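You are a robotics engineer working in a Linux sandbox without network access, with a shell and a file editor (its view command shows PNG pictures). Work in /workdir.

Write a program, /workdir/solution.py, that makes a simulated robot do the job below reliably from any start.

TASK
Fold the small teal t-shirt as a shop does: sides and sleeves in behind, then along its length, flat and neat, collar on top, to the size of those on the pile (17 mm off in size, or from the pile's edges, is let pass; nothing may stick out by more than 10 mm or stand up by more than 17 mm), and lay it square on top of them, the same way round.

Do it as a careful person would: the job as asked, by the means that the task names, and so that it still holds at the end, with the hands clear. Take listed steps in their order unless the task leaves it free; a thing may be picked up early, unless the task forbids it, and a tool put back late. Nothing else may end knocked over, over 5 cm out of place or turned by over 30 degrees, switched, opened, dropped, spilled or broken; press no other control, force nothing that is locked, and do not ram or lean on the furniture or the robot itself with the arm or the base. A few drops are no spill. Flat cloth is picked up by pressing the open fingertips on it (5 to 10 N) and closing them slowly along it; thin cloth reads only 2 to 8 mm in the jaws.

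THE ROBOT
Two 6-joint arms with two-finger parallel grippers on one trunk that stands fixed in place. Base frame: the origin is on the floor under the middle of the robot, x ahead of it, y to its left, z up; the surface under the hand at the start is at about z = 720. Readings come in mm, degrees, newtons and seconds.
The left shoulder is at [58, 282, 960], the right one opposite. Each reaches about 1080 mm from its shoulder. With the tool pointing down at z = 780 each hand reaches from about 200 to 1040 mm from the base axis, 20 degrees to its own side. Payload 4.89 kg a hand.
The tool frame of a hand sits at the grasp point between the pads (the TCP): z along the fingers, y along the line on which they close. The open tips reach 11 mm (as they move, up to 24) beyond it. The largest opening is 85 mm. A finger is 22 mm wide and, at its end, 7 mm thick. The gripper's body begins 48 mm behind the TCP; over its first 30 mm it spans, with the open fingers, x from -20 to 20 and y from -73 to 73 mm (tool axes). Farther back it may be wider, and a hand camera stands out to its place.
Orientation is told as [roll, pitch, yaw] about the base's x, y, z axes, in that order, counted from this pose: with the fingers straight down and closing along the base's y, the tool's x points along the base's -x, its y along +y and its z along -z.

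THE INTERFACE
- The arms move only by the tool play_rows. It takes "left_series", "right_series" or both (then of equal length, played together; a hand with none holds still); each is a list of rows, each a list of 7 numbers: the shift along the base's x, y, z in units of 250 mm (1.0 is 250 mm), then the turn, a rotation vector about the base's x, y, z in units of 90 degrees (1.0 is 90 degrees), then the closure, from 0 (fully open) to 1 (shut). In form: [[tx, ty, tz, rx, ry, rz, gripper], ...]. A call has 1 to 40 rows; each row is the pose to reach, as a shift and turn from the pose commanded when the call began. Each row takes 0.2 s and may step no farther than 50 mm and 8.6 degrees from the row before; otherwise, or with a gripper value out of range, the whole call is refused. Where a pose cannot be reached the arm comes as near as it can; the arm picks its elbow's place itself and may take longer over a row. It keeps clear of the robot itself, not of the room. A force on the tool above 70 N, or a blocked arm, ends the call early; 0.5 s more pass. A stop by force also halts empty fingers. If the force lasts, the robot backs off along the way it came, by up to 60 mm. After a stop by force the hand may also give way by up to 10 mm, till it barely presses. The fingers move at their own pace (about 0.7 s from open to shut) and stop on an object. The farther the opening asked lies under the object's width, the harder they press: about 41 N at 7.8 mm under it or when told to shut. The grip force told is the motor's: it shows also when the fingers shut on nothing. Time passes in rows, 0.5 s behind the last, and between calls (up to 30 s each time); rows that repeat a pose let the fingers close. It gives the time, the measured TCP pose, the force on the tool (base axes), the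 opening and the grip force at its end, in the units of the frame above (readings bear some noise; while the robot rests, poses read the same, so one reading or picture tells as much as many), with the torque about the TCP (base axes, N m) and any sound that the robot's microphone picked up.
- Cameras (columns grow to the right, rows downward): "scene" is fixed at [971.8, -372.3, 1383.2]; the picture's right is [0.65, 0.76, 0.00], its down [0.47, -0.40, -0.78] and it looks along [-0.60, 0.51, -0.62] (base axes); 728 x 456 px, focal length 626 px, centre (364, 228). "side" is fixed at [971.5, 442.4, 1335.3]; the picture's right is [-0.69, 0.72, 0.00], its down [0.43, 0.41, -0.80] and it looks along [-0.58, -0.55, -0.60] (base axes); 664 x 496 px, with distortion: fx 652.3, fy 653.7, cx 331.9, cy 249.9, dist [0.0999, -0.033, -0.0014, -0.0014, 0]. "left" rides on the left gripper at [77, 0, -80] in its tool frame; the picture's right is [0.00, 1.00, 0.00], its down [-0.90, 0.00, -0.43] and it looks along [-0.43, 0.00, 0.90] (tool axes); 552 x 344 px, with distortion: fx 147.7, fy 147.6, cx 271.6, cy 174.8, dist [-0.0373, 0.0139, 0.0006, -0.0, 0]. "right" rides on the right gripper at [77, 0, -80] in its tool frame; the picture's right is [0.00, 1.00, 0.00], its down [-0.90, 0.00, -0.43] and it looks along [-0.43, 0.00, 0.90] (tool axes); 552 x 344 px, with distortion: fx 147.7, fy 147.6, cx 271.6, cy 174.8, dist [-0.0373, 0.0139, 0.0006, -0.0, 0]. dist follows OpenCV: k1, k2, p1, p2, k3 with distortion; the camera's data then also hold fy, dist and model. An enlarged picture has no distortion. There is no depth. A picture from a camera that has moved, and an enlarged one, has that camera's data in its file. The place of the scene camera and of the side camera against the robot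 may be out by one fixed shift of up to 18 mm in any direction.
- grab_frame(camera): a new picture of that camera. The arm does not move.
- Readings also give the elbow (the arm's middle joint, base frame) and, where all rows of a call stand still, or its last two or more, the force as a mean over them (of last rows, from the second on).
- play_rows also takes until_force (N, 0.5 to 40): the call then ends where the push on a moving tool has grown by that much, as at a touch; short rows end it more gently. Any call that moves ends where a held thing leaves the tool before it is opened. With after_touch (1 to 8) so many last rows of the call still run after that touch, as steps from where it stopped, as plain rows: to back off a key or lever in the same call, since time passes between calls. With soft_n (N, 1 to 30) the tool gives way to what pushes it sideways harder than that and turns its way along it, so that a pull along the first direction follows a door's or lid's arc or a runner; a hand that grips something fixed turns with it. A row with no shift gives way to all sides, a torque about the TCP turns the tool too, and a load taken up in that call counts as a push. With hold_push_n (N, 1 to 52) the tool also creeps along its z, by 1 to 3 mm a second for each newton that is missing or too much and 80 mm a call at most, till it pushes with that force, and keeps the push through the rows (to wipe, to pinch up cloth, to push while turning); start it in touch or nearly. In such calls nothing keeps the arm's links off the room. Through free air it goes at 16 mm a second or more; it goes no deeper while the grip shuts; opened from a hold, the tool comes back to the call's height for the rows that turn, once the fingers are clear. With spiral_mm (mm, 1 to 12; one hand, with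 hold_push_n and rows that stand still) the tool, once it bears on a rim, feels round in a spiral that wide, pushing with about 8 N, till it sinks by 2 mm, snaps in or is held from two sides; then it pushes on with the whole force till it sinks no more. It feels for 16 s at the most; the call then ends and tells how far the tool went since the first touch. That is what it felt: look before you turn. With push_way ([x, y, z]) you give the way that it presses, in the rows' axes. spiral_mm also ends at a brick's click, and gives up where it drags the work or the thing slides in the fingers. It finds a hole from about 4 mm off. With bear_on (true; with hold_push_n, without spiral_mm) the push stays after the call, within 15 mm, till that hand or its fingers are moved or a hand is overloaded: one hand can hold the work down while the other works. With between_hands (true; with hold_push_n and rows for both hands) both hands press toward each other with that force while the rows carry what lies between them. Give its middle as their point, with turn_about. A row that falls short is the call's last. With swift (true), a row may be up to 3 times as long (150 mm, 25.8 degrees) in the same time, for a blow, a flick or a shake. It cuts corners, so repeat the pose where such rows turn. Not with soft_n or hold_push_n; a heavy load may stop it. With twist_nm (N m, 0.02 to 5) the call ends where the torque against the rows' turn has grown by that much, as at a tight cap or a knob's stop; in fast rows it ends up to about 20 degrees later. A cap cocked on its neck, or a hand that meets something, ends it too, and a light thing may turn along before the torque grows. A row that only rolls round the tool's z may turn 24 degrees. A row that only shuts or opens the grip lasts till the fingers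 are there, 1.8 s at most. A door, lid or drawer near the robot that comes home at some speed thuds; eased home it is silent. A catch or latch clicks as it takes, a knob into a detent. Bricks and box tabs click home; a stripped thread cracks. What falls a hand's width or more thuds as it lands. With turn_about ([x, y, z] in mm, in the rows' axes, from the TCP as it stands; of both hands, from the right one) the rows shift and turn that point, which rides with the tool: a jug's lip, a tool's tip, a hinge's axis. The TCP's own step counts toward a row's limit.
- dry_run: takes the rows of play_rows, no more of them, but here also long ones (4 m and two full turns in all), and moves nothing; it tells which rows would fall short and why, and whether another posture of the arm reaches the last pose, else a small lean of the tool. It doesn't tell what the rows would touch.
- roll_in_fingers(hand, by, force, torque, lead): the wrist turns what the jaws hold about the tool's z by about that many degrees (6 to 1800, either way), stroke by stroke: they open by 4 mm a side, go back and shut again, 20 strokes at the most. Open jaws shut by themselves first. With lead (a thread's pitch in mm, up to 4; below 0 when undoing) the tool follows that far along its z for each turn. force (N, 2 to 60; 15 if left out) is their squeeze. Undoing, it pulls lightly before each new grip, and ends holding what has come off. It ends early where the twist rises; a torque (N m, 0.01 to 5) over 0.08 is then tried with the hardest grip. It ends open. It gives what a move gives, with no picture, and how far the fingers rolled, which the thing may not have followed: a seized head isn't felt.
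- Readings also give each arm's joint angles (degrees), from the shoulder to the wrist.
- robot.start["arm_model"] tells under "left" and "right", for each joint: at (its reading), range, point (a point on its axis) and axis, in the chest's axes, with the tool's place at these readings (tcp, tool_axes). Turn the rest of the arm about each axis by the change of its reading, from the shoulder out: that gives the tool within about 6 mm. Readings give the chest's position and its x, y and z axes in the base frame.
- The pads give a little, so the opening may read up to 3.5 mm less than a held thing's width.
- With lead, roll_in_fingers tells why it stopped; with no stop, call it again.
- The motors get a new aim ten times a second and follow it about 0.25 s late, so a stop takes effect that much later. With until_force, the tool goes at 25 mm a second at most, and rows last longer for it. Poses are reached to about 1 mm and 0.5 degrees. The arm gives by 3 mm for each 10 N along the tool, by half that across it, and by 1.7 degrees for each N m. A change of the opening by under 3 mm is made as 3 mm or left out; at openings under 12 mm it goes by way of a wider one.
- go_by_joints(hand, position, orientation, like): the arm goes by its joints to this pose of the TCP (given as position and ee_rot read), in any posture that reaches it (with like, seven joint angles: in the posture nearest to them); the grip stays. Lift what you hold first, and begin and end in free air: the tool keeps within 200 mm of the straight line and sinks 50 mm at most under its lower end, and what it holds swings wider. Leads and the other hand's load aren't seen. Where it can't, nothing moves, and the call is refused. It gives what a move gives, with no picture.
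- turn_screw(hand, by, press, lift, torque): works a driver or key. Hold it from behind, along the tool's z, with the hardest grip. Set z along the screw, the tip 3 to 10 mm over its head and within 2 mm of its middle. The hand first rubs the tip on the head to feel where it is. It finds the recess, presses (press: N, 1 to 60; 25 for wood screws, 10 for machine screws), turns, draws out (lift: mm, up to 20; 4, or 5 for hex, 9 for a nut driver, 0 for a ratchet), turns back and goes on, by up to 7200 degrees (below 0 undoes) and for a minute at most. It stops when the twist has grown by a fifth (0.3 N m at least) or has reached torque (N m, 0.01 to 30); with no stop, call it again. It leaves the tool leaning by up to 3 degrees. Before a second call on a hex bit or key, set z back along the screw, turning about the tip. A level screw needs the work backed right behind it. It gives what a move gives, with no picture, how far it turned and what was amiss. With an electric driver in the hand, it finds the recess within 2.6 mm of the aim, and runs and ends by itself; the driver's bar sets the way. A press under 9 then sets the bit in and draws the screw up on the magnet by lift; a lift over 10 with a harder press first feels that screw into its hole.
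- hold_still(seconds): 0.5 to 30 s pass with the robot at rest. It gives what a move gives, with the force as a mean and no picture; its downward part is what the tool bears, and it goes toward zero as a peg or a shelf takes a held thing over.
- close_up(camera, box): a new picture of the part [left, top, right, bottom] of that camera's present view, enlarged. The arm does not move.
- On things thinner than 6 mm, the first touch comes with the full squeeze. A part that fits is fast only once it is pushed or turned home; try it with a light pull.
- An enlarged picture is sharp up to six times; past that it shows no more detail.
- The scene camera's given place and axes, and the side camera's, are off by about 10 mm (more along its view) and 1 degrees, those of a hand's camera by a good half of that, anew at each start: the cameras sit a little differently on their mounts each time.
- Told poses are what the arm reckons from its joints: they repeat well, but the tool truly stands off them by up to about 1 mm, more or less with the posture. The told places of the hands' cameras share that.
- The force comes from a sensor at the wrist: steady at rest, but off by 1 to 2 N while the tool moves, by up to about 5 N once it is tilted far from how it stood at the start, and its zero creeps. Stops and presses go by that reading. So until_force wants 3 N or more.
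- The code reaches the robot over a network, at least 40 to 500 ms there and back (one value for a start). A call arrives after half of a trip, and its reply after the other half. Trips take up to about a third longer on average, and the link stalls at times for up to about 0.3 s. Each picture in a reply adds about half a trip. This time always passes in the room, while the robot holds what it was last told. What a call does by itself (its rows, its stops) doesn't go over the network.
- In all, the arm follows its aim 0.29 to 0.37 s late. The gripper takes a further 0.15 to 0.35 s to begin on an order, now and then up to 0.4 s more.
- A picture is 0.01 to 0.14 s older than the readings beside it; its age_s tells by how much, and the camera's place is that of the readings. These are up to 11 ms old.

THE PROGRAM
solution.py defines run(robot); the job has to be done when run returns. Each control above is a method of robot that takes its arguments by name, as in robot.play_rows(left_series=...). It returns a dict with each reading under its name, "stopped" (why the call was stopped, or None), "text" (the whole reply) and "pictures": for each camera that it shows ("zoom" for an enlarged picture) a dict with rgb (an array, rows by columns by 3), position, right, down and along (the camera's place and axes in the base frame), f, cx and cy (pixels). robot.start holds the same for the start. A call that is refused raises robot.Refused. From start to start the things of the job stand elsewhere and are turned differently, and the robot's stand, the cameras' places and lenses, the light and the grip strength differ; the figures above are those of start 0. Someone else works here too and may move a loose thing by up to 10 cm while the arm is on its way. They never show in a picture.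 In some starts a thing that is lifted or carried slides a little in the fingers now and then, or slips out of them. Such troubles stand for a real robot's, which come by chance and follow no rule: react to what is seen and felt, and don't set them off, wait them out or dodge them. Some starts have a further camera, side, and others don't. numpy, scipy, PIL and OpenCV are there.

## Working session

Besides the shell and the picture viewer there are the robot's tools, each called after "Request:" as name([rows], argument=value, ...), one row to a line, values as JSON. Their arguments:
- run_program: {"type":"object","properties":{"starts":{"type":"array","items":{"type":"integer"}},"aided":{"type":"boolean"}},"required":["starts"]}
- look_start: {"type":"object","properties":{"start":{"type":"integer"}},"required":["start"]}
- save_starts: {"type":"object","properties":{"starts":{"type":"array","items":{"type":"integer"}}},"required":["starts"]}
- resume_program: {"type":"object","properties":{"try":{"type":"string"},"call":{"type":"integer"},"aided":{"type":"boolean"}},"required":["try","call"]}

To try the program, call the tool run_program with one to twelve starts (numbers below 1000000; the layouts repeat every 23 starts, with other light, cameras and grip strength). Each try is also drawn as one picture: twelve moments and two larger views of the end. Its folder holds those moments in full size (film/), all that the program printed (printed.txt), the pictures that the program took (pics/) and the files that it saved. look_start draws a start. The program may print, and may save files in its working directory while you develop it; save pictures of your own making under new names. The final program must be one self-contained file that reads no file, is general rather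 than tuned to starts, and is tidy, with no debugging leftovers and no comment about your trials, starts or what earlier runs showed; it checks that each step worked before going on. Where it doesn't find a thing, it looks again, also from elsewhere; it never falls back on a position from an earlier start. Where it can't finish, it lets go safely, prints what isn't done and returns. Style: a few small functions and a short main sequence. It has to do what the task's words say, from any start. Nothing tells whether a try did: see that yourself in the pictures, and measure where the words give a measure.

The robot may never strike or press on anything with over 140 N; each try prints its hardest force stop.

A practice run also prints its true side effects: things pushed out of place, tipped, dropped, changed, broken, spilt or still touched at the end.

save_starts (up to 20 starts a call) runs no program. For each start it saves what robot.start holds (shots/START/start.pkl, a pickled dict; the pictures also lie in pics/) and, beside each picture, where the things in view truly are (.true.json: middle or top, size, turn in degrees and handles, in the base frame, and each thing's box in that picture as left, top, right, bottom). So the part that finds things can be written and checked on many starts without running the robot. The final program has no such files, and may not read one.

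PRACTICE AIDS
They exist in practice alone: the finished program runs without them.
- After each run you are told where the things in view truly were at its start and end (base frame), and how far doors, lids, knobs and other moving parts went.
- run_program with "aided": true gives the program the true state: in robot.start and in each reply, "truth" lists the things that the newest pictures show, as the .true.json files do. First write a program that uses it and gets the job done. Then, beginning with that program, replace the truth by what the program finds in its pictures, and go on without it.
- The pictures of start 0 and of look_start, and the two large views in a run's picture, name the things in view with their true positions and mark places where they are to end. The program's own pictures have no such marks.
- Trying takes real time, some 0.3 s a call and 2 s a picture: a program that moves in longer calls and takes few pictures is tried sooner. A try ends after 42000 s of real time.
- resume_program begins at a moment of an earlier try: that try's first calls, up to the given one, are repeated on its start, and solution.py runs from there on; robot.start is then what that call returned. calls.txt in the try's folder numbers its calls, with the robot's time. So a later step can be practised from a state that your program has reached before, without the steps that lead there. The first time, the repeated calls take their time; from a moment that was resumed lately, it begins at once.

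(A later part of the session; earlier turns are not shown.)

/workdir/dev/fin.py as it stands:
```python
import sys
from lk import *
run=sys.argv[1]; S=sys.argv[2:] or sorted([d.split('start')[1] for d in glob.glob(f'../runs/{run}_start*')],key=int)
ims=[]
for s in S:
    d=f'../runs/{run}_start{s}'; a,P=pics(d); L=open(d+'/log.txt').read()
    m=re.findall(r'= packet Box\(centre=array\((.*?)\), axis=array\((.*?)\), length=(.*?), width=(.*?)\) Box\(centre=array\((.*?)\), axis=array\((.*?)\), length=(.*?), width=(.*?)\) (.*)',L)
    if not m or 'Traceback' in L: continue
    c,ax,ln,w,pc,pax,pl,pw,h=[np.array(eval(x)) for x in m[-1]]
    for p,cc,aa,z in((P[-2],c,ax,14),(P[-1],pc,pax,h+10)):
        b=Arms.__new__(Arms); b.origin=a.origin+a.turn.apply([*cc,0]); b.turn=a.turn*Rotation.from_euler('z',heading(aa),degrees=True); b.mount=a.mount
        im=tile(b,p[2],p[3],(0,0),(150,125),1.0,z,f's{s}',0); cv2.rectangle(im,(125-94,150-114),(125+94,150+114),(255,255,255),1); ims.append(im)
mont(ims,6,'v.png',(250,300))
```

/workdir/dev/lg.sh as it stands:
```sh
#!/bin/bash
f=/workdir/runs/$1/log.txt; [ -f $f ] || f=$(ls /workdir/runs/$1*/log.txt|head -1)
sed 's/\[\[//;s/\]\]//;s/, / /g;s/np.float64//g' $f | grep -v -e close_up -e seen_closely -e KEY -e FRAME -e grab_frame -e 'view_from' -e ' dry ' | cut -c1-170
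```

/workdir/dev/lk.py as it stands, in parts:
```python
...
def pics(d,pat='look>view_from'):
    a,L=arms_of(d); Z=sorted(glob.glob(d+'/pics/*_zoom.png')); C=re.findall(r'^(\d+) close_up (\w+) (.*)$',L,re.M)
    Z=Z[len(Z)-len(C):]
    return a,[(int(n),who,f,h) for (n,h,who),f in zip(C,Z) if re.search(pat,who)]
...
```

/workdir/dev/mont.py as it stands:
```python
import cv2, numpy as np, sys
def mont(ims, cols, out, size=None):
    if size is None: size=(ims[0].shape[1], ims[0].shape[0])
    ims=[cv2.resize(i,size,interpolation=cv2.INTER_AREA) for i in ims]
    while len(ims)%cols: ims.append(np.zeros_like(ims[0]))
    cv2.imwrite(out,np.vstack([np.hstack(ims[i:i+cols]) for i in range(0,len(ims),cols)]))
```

View /workdir/dev/v2.png

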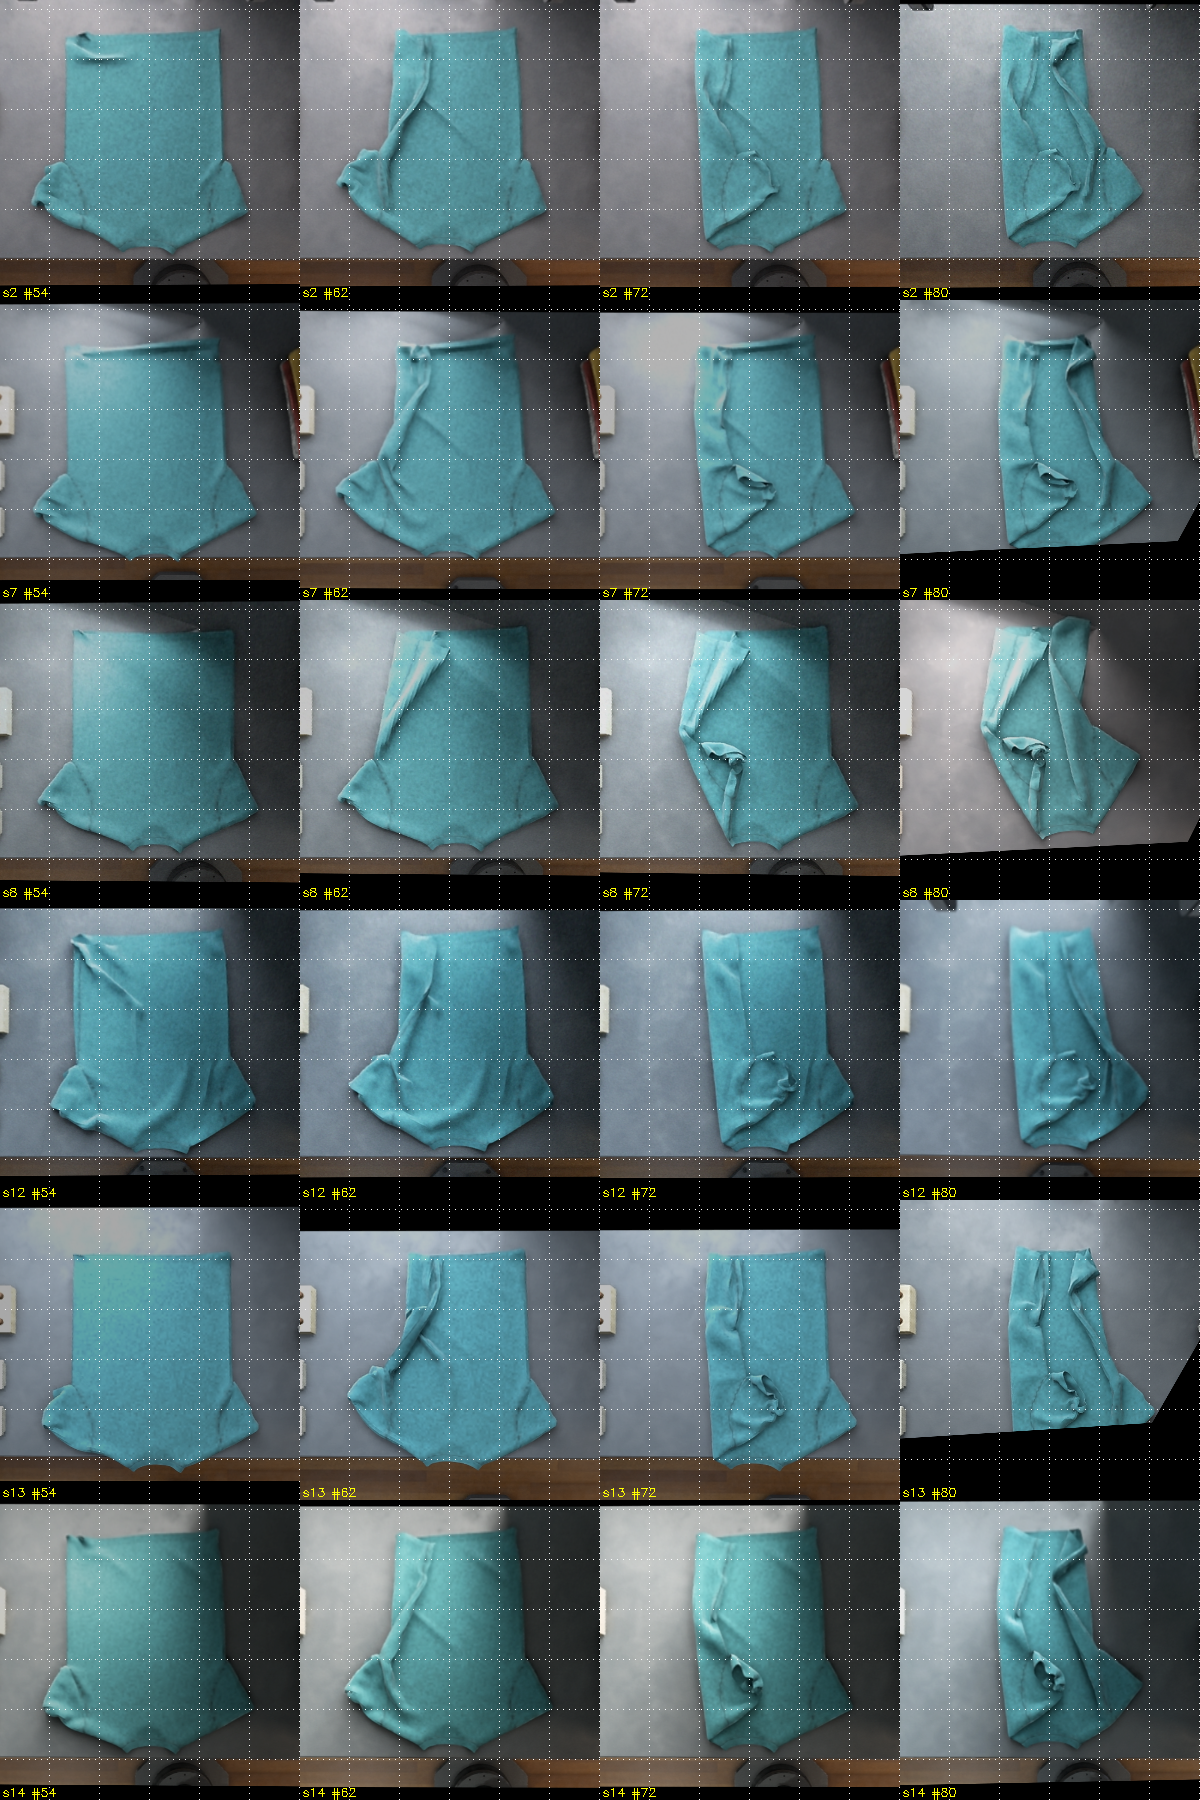

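View /workdir/dev/v.png

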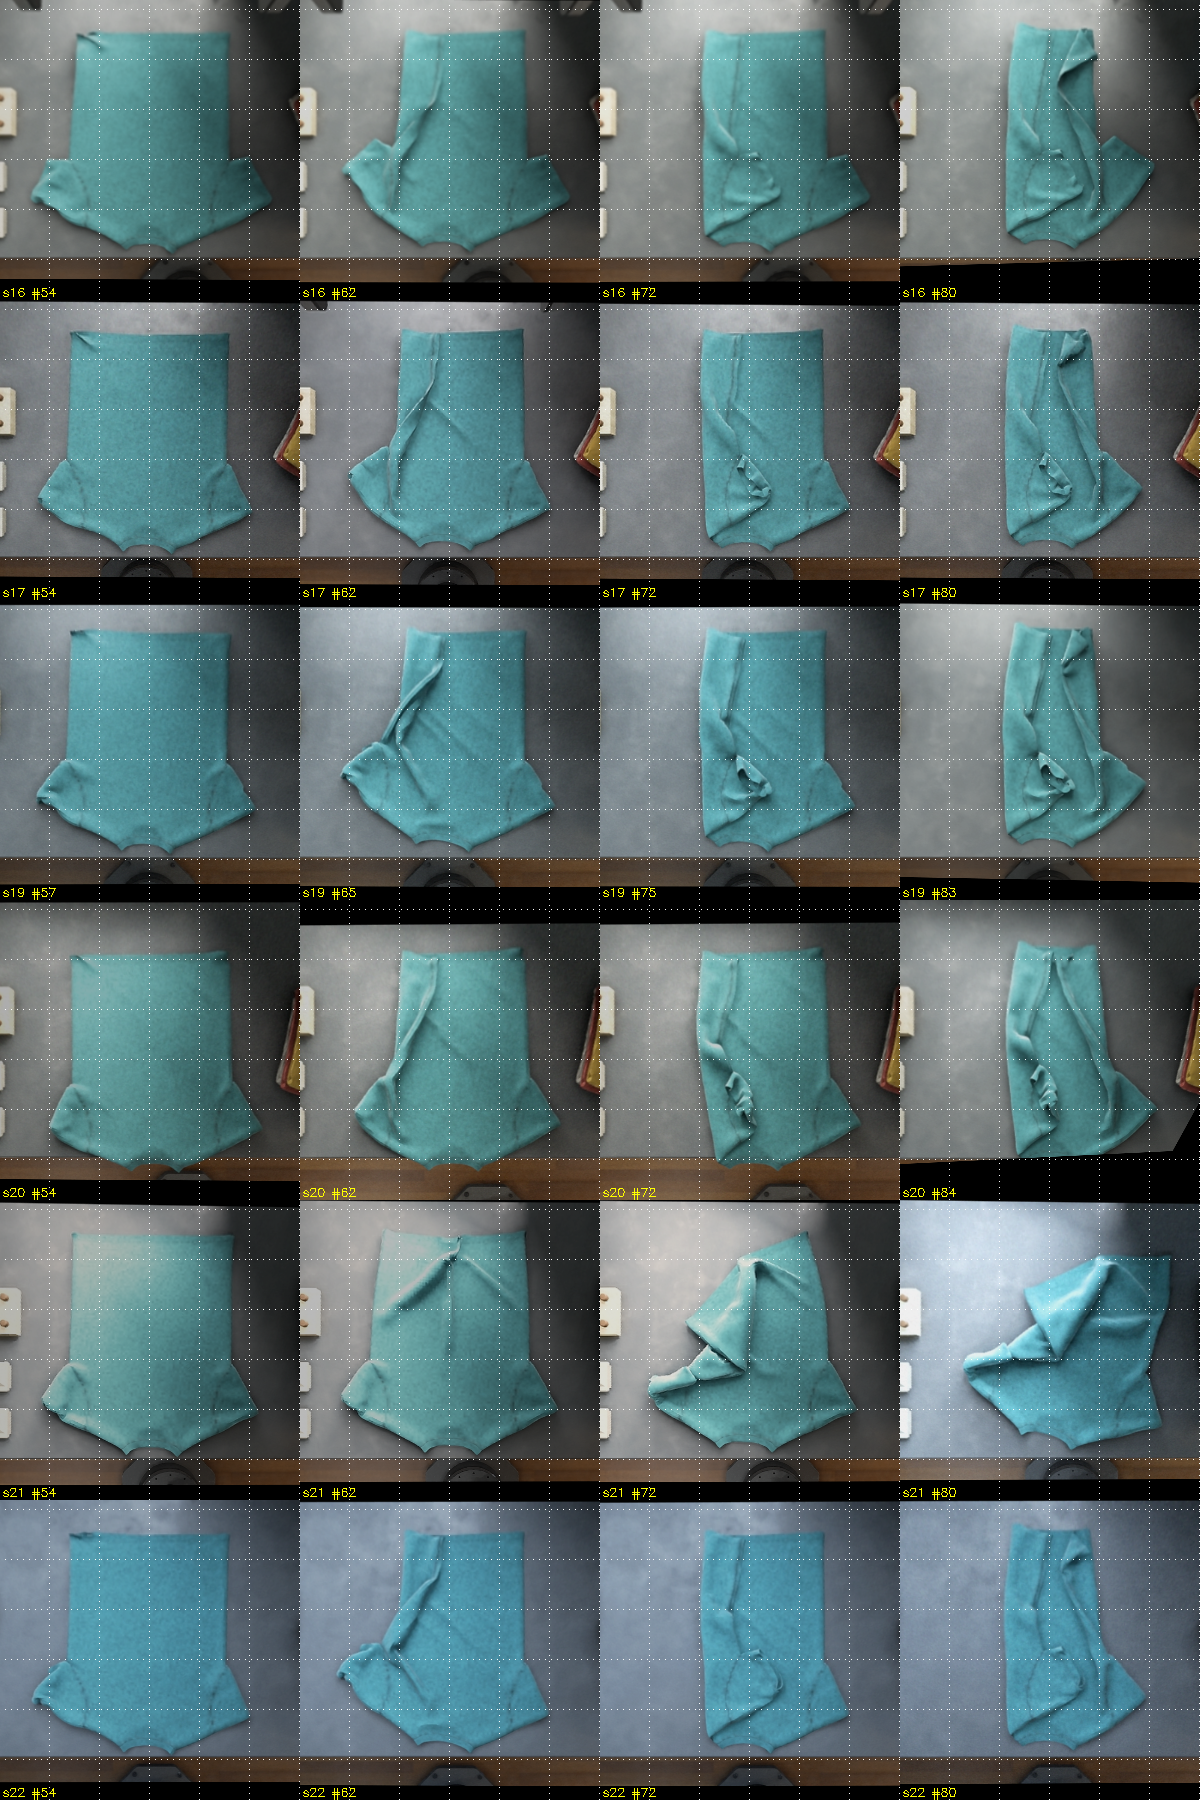

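```bash
cd /workdir/dev; python3 lk.py 016 7 1.6 4; ./lg.sh 016_start21 | sed -n '/body_box/,/fold_length/p' | head -50
```

```text
   = body_box Box(centre=([246.16 -13.1 ]) axis=([-0.85  0.53]) length=(478.25704394138495) width=(197.4353908790632))
   = side_bound 107.54788349563003
55 [3787s t=125.5] fold_sides>fold_side>pinch l[435 -6 110 -32 -1 -2] F[1.2 0.4 1.0] w32.0 r[248 -319 301 0 0 0] F[0.1 -0.8 0.1] w84.8  
57 [3821s t=127.6] fold_sides>fold_side>pinch l[435 -6 2 -32 -1 -2] F[0.7 -0.2 3.5] w32.0  
58 [3903s t=129.6] fold_sides>fold_side>pinch l[435 -6 18 -32 -1 -1] F[1.2 0.2 0.7] w1.6  
      T 460 144 5] [456 -153 11] [91 -196 3] [116 206 14 neck [29 -3 2] open 0.91 top 749.0
59 [3965s t=131.3] fold_sides>fold_side>turn_over l[416 -23 17 -32 13 21] F[1.8 -1.0 1.4] w1.6  
      T 459 126 12] [456 -149 12] [91 -196 3] [116 206 14 neck [29 -3 2] open 0.9 top 749.0
60 [4021s t=133.3] fold_sides>fold_side>let_go l[398 -52 86 -32 13 22] F[1.9 -1.7 0.4] w27.6  
      T 459 127 12] [456 -150 12] [91 -196 3] [116 206 14 neck [29 -3 2] open 0.9 top 749.0
63 [4044s t=139.0] fold_sides>fold_side>pinch l[276 147 110 -32 -2 -2] F[0.1 -0.3 1.2] w31.6 r[248 -319 301 0 0 0] F[0.2 -0.8 -0.2] w84.8  
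65 [4080s t=141.2] fold_sides>fold_side>pinch l[282 149 0 -32 -2 -2] F[0.6 -0.1 1.8] w31.6  
      T 459 128 12] [456 -150 12] [91 -196 3] [116 206 14 neck [29 -3 2] open 0.9 top 749.0
66 [4151s t=143.2] fold_sides>fold_side>pinch l[282 149 18 -31 -2 -2] F[0.3 0.2 0.5] w2.0  
      T 451 145 12] [456 -150 12] [90 -193 4] [121 211 14 neck [36 5 2] open 0.9 top 752.0
67 [4223s t=145.4] fold_sides>fold_side>turn_over l[202 78 24 -32 0 0] F[0.4 0.4 0.4] w2.0  
      T 331 153 13] [457 -124 13] [91 -194 4] [135 211 13 neck [37 7 2] open 0.79 top 767.0
   = side_bound 137.043642729886
69 [4293s t=147.8] fold_sides>fold_side l[166 18 24 -32 24 39] F[1.7 -1.0 0.4] w2.0  
      T 271 123 12] [454 -112 14] [91 -194 4] [153 194 15 neck [36 7 2] open 0.69 top 762.0
70 [4342s t=150.7] fold_sides>fold_side>let_go l[148 -11 94 -32 23 38] F[2.1 -1.1 0.2] w28.1  
      T 276 128 11] [454 -112 14] [91 -194 4] [155 196 13 neck [36 7 2] open 0.7 top 759.0
   = side_bound 77.92302073643826
   = side_bound 74.54894993724363
   = side_bound 55.10016060680053
73 [4367s t=156.7] fold_sides>fold_side>pinch l[248 321 300 0 0 0] F[1.2 -0.1 0.8] w85.2 r[352 -140 111 -32 1 2] F[0.5 -0.9 0.2] w32.0  
75 [4399s t=158.9] fold_sides>fold_side>pinch r[334 -143 2 -32 1 2] F[0.5 0.0 1.7] w32.0  
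      T 276 128 11] [454 -113 14] [91 -194 4] [155 196 13 neck [36 7 2] open 0.7 top 759.0
76 [4474s t=160.9] fold_sides>fold_side>pinch r[333 -143 18 -32 1 2] F[-0.2 -0.4 -0.7] w2.0  
      T 293 121 11] [445 -137 12] [94 -194 3] [155 197 12 neck [37 5 2] open 0.69 top 760.0
77 [4552s t=163.1] fold_sides>fold_side>turn_over r[293 -221 17 -32 -13 -21] F[-0.5 0.8 1.3] w2.0  
      T 340 51 11] [403 -243 12] [63 -203 3] [201 165 12 neck [50 2 2] open 0.7 top 759.0
78 [4600s t=165.3] fold_sides>fold_side>let_go r[311 -192 86 -32 -13 -21] F[-0.3 0.3 0.1] w28.1  
      T 340 51 11] [405 -242 12] [63 -203 3] [201 165 12 neck [50 2 2] open 0.71 top 759.0
81 [4626s t=171.5] fold_sides>fold_side>pinch l[249 321 300 0 0 0] F[1.0 0.4 0.8] w85.2 r[67 -217 111 -32 2 3] F[0.3 -0.6 0.1] w32.5  
83 [4657s t=173.7] fold_sides>fold_side>pinch r[70 -216 2 -32 2 3] F[0.6 -1.4 5.8] w32.5  
      T 340 51 11] [405 -242 12] [63 -203 2] [201 165 12 neck [50 2 2] open 0.71 top 759.0
84 [4729s t=175.7] fold_sides>fold_side>pinch r[69 -217 17 -32 1 3] F[0.0 -0.4 -0.7] w1.6  
      T 337 50 12] [408 -242 12] [58 -215 7] [201 163 13 neck [49 -5 2] open 0.72 top 759.0
85 [4837s t=178.7] fold_sides>fold_side>turn_over r[191 59 24 -32 0 0] F[0.0 -1.2 0.3] w1.6  
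      T 337 55 6] [414 -217 13] [178 52 25] [202 163 13 neck [49 -2 2] open 0.49 top 759.0
   = side_bound 125.56769753027837
87 [4944s t=181.2] fold_sides>fold_side r[215 96 25 -32 -8 -21] F[-0.7 -0.1 1.0] w1.6  
      T 357 66 5] [399 -209 10] [201 87 28] [217 186 7 neck [57 31 2] open 0.48 top 760.0
88 [5039s t=183.9] fold_sides>fold_side>let_go r[232 125 95 -31 -3 -15] F[0.0 -0.2 0.4] w27.6  
      T 359 67 7] [399 -209 11] [194 81 27] [217 189 6 neck [57 31 2] open 0.49 top 759.0
91 [5071s t=191.0] fold_length>pinch l[361 -166 168 -74 -5 -5] F[1.3 0.4 0.9] w41.6 r[358 -238 148 -2 0 7] F[0.8 -1.1 -0.3] w44.8 stopped in row 13 (left hand): the arm w
```

View /workdir/dev/v.png

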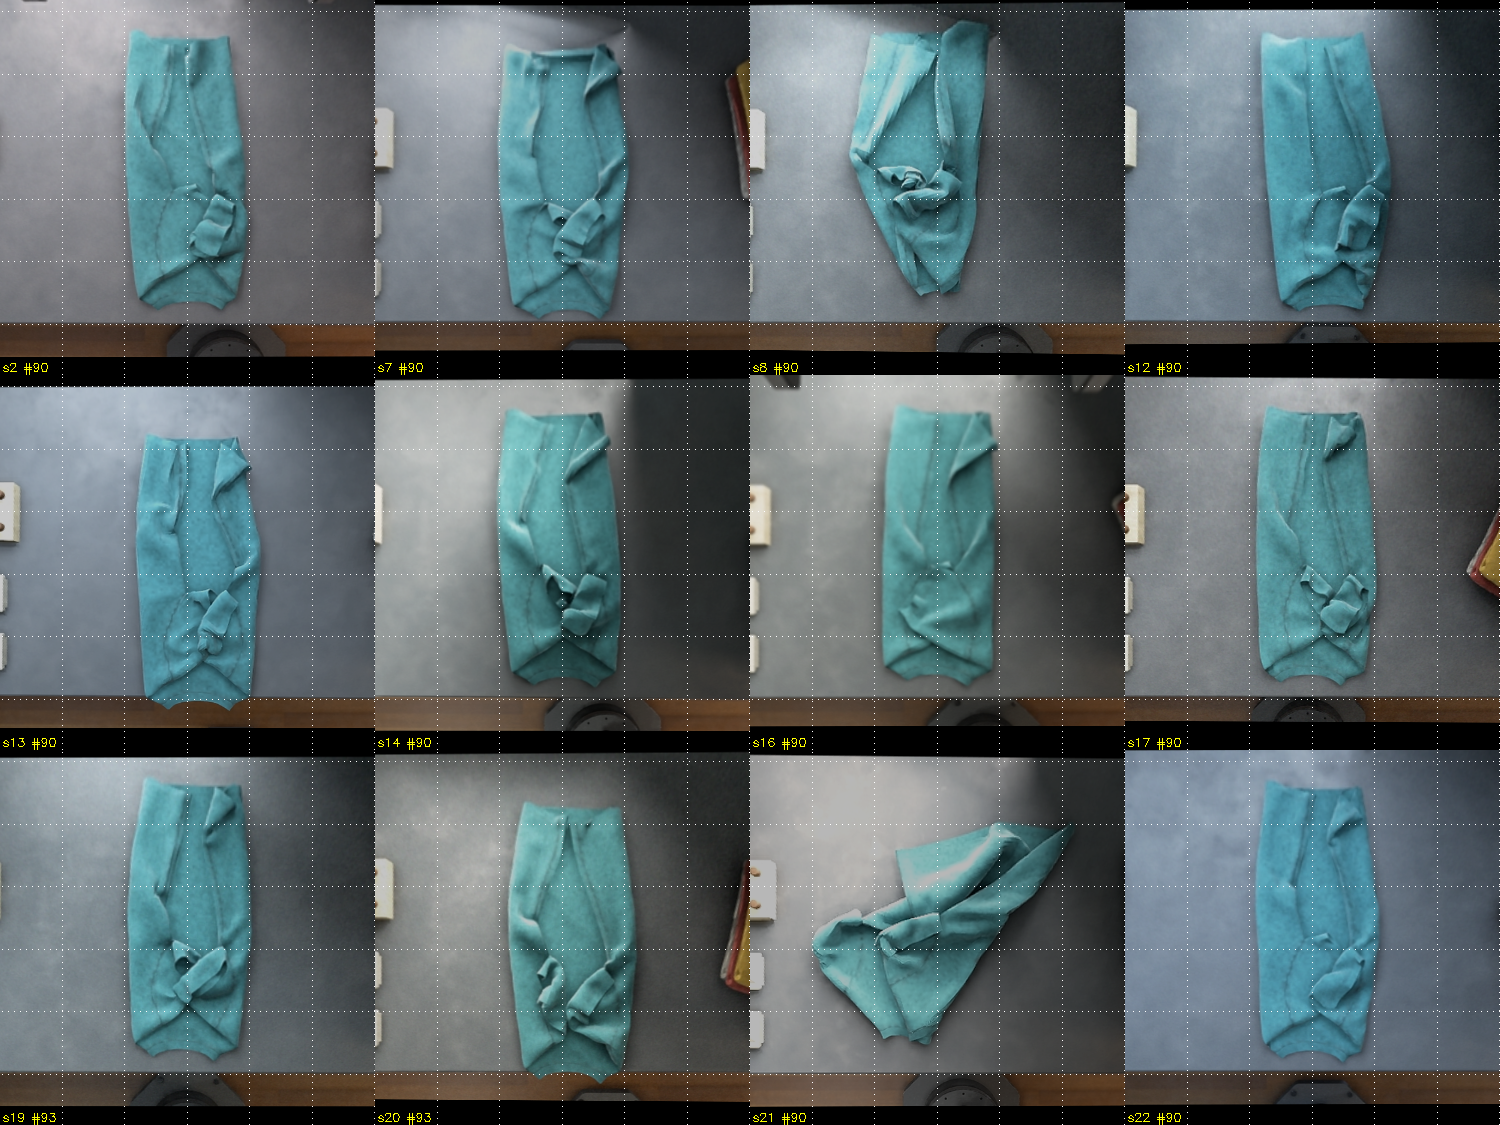

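```bash
cd /workdir/dev; which gcc g++ cc clang; python3 -c "import numba" ; nproc; python3 fin.py 016 7 12 16 17 20 22; python3 - <<'P'
import cv2
im=cv2.imread('v.png'); cv2.imwrite('v.png',im)
P
for s in 7 12 16 17 20 22; do echo s$s; grep '   T ' ../runs/016_start$s/log.txt | tail -1; grep '= packet' ../runs/016_start$s/log.txt | sed 's/array//g' | cut -c1-330; done; ls ../runs/016_start16; tail -20 ../runs/016_start16/printed.txt
```

```text
2
s7
      T [[379, -253, 72], [408, -448, 30], [311, -374, 67], [309, -395, 81]] neck [388, -333, 69] open 0.32 top 817.0
   = packet Box(centre=([114.,  -2.]), axis=([1., 0.]), length=np.float64(227.0), width=np.float64(206.0)) Box(centre=([ 309.43650132, -355.97259693]), axis=([0.98575988, 0.16815904]), length=np.float64(229.05375144794473), width=np.float64(186.90330814040482)) 61.64332072873524
s12
      T [[328, -327, 64], [361, -495, 31], [300, -455, 70], [264, -458, 81]] neck [339, -352, 71] open 0.3 top 817.0
   = packet Box(centre=([127.28420771, -34.85799416]), axis=([0.99972795, 0.02332453]), length=np.float64(235.59752374386096), width=np.float64(200.12240767442853)) Box(centre=([ 266.88276728, -410.52931906]), axis=([0.97014237, 0.24253616]), length=np.float64(229.67804906195911), width=np.float64(187.05099359135482)) 55.2189407
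s16
      T [[307, -318, 67], [332, -464, 63], [253, -353, 70], [275, -442, 85]] neck [336, -363, 64] open 0.28 top 819.0
   = packet Box(centre=([133.01529504,  -3.34732007]), axis=([0.99992502, 0.01224586]), length=np.float64(220.96309426939877), width=np.float64(182.0018712300208)) Box(centre=([ 255.25778595, -388.87044935]), axis=([0.93553408, 0.35323645]), length=np.float64(225.60088715211452), width=np.float64(187.1993167776668)) 70.010835885
s17
      T [[349, -370, 68], [286, -466, 73], [275, -408, 71], [246, -393, 84]] neck [347, -383, 68] open 0.29 top 816.0
   = packet Box(centre=([133.36502617,  -5.92952144]), axis=([0.9999984, 0.0017876]), length=np.float64(212.79780872344185), width=np.float64(186.0492199102889)) Box(centre=([ 253.4054978 , -362.55084831]), axis=([ 0.89772743, -0.44055131]), length=np.float64(225.7319203404328), width=np.float64(185.32282782867327)) 67.472568341
s20
      T [[321, -290, 72], [297, -438, 68], [233, -377, 67], [209, -301, 78]] neck [317, -351, 65] open 0.31 top 818.0
   = packet Box(centre=([103.83164588, -13.11660865]), axis=([0.99949646, 0.03173065]), length=np.float64(214.40904350748923), width=np.float64(200.1543084866864)) Box(centre=([ 232.00488729, -351.38951951]), axis=([ 0.98177846, -0.19002908]), length=np.float64(228.20364135602276), width=np.float64(188.05360595212414)) 65.104902
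s22
      T [[270, -349, 70], [293, -493, 8], [245, -447, 67], [203, -442, 85]] neck [271, -355, 74] open 0.31 top 815.0
   = packet Box(centre=([132.99976006, -11.00000055]), axis=([ 1.00000000e+00, -1.95869494e-07]), length=np.float64(225.00038655917004), width=np.float64(198.00002665523994)) Box(centre=([ 202.19329041, -403.68271718]), axis=([0.97166759, 0.23635163]), length=np.float64(227.9647637578272), width=np.float64(185.11026234019647)) 5
calls.txt
film
film.png
log.txt
pics
printed.txt
solution.pywhich: no gcc in (/usr/local/sbin:/usr/local/bin:/usr/sbin:/usr/bin:/sbin:/bin)
which: no g++ in (/usr/local/sbin:/usr/local/bin:/usr/sbin:/usr/bin:/sbin:/bin)
which: no cc in (/usr/local/sbin:/usr/local/bin:/usr/sbin:/usr/bin:/sbin:/bin)
which: no clang in (/usr/local/sbin:/usr/local/bin:/usr/sbin:/usr/bin:/sbin:/bin)
Traceback (most recent call last):
  File "<string>", line 1, in <module>
    import numba
ModuleNotFoundError: No module named 'numba'
```

View /workdir/dev/v.png

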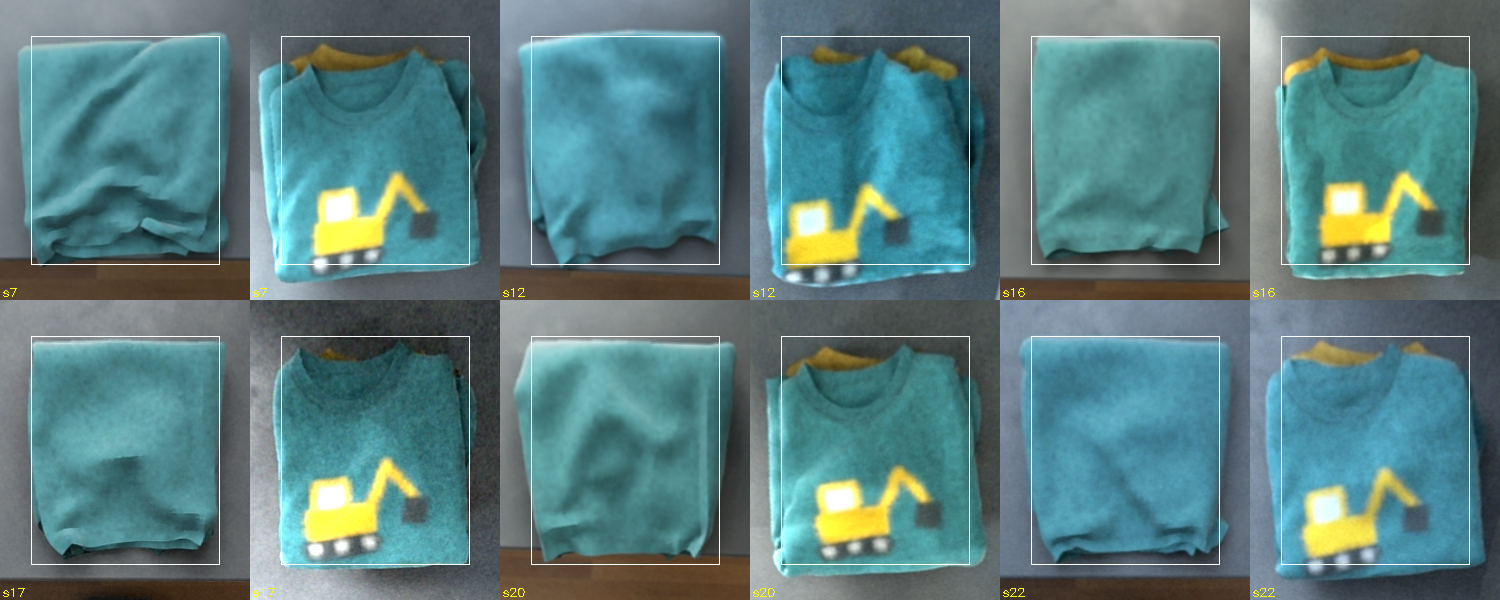

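```bash
cd /workdir/dev; ls ../runs | tr '\n' ' '; python3 - <<'P'
from lk import *
for d in sorted(glob.glob('../runs/014_*'))[:3]:
    a,P=pics(d); print(d,[(p[0],p[1]) for p in P])
P
python3 lk.py 014 4,5 2 6
```

```text
002_start1 004_start0 005_start0 005_start2 005_start3 005_start8 007_start0 007_start115 007_start138 007_start161 007_start184 007_start207 007_start23 007_start230 007_start253 007_start46 007_start69 007_start92 008_start0 008_start115 008_start138 008_start161 008_start184 008_start207 008_start23 008_start230 008_start253 008_start46 008_start69 008_start92 009_start0 010_start0 011_start0 012_start0 013_start0 013_start10 013_start11 013_start13 013_start15 013_start17 013_start18 013_start20 013_start4 013_start5 013_start6 013_start9 014_start0 014_start1 014_start11 014_start13 014_start15 014_start2 014_start3 014_start4 014_start5 014_start6 014_start7 014_start9 015_start0 016_start12 016_start13 016_start14 016_start16 016_start17 016_start19 016_start2 016_start20 016_start21 016_start22 016_start7 016_start8 ../runs/014_start0 [(14, 'look>view_from'), (25, 'open_up>look>view_from'), (37, 'look>view_from'), (57, 'look>view_from'), (65, 'look>view_from'), (73, 'look>view_from'), (94, 'look>view_from'), (104, 'look>view_from')]
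../runs/014_start1 [(14, 'look>view_from'), (25, 'open_up>look>view_from'), (37, 'look>view_from'), (57, 'look>view_from'), (65, 'look>view_from'), (77, 'look>view_from'), (97, 'look>view_from'), (107, 'look>view_from')]
../runs/014_start11 [(16, 'look>view_from'), (27, 'open_up>look>view_from'), (39, 'look>view_from'), (59, 'look>view_from'), (67, 'look>view_from'), (75, 'look>view_from'), (94, 'look>view_from'), (104, 'look>view_from')]
```

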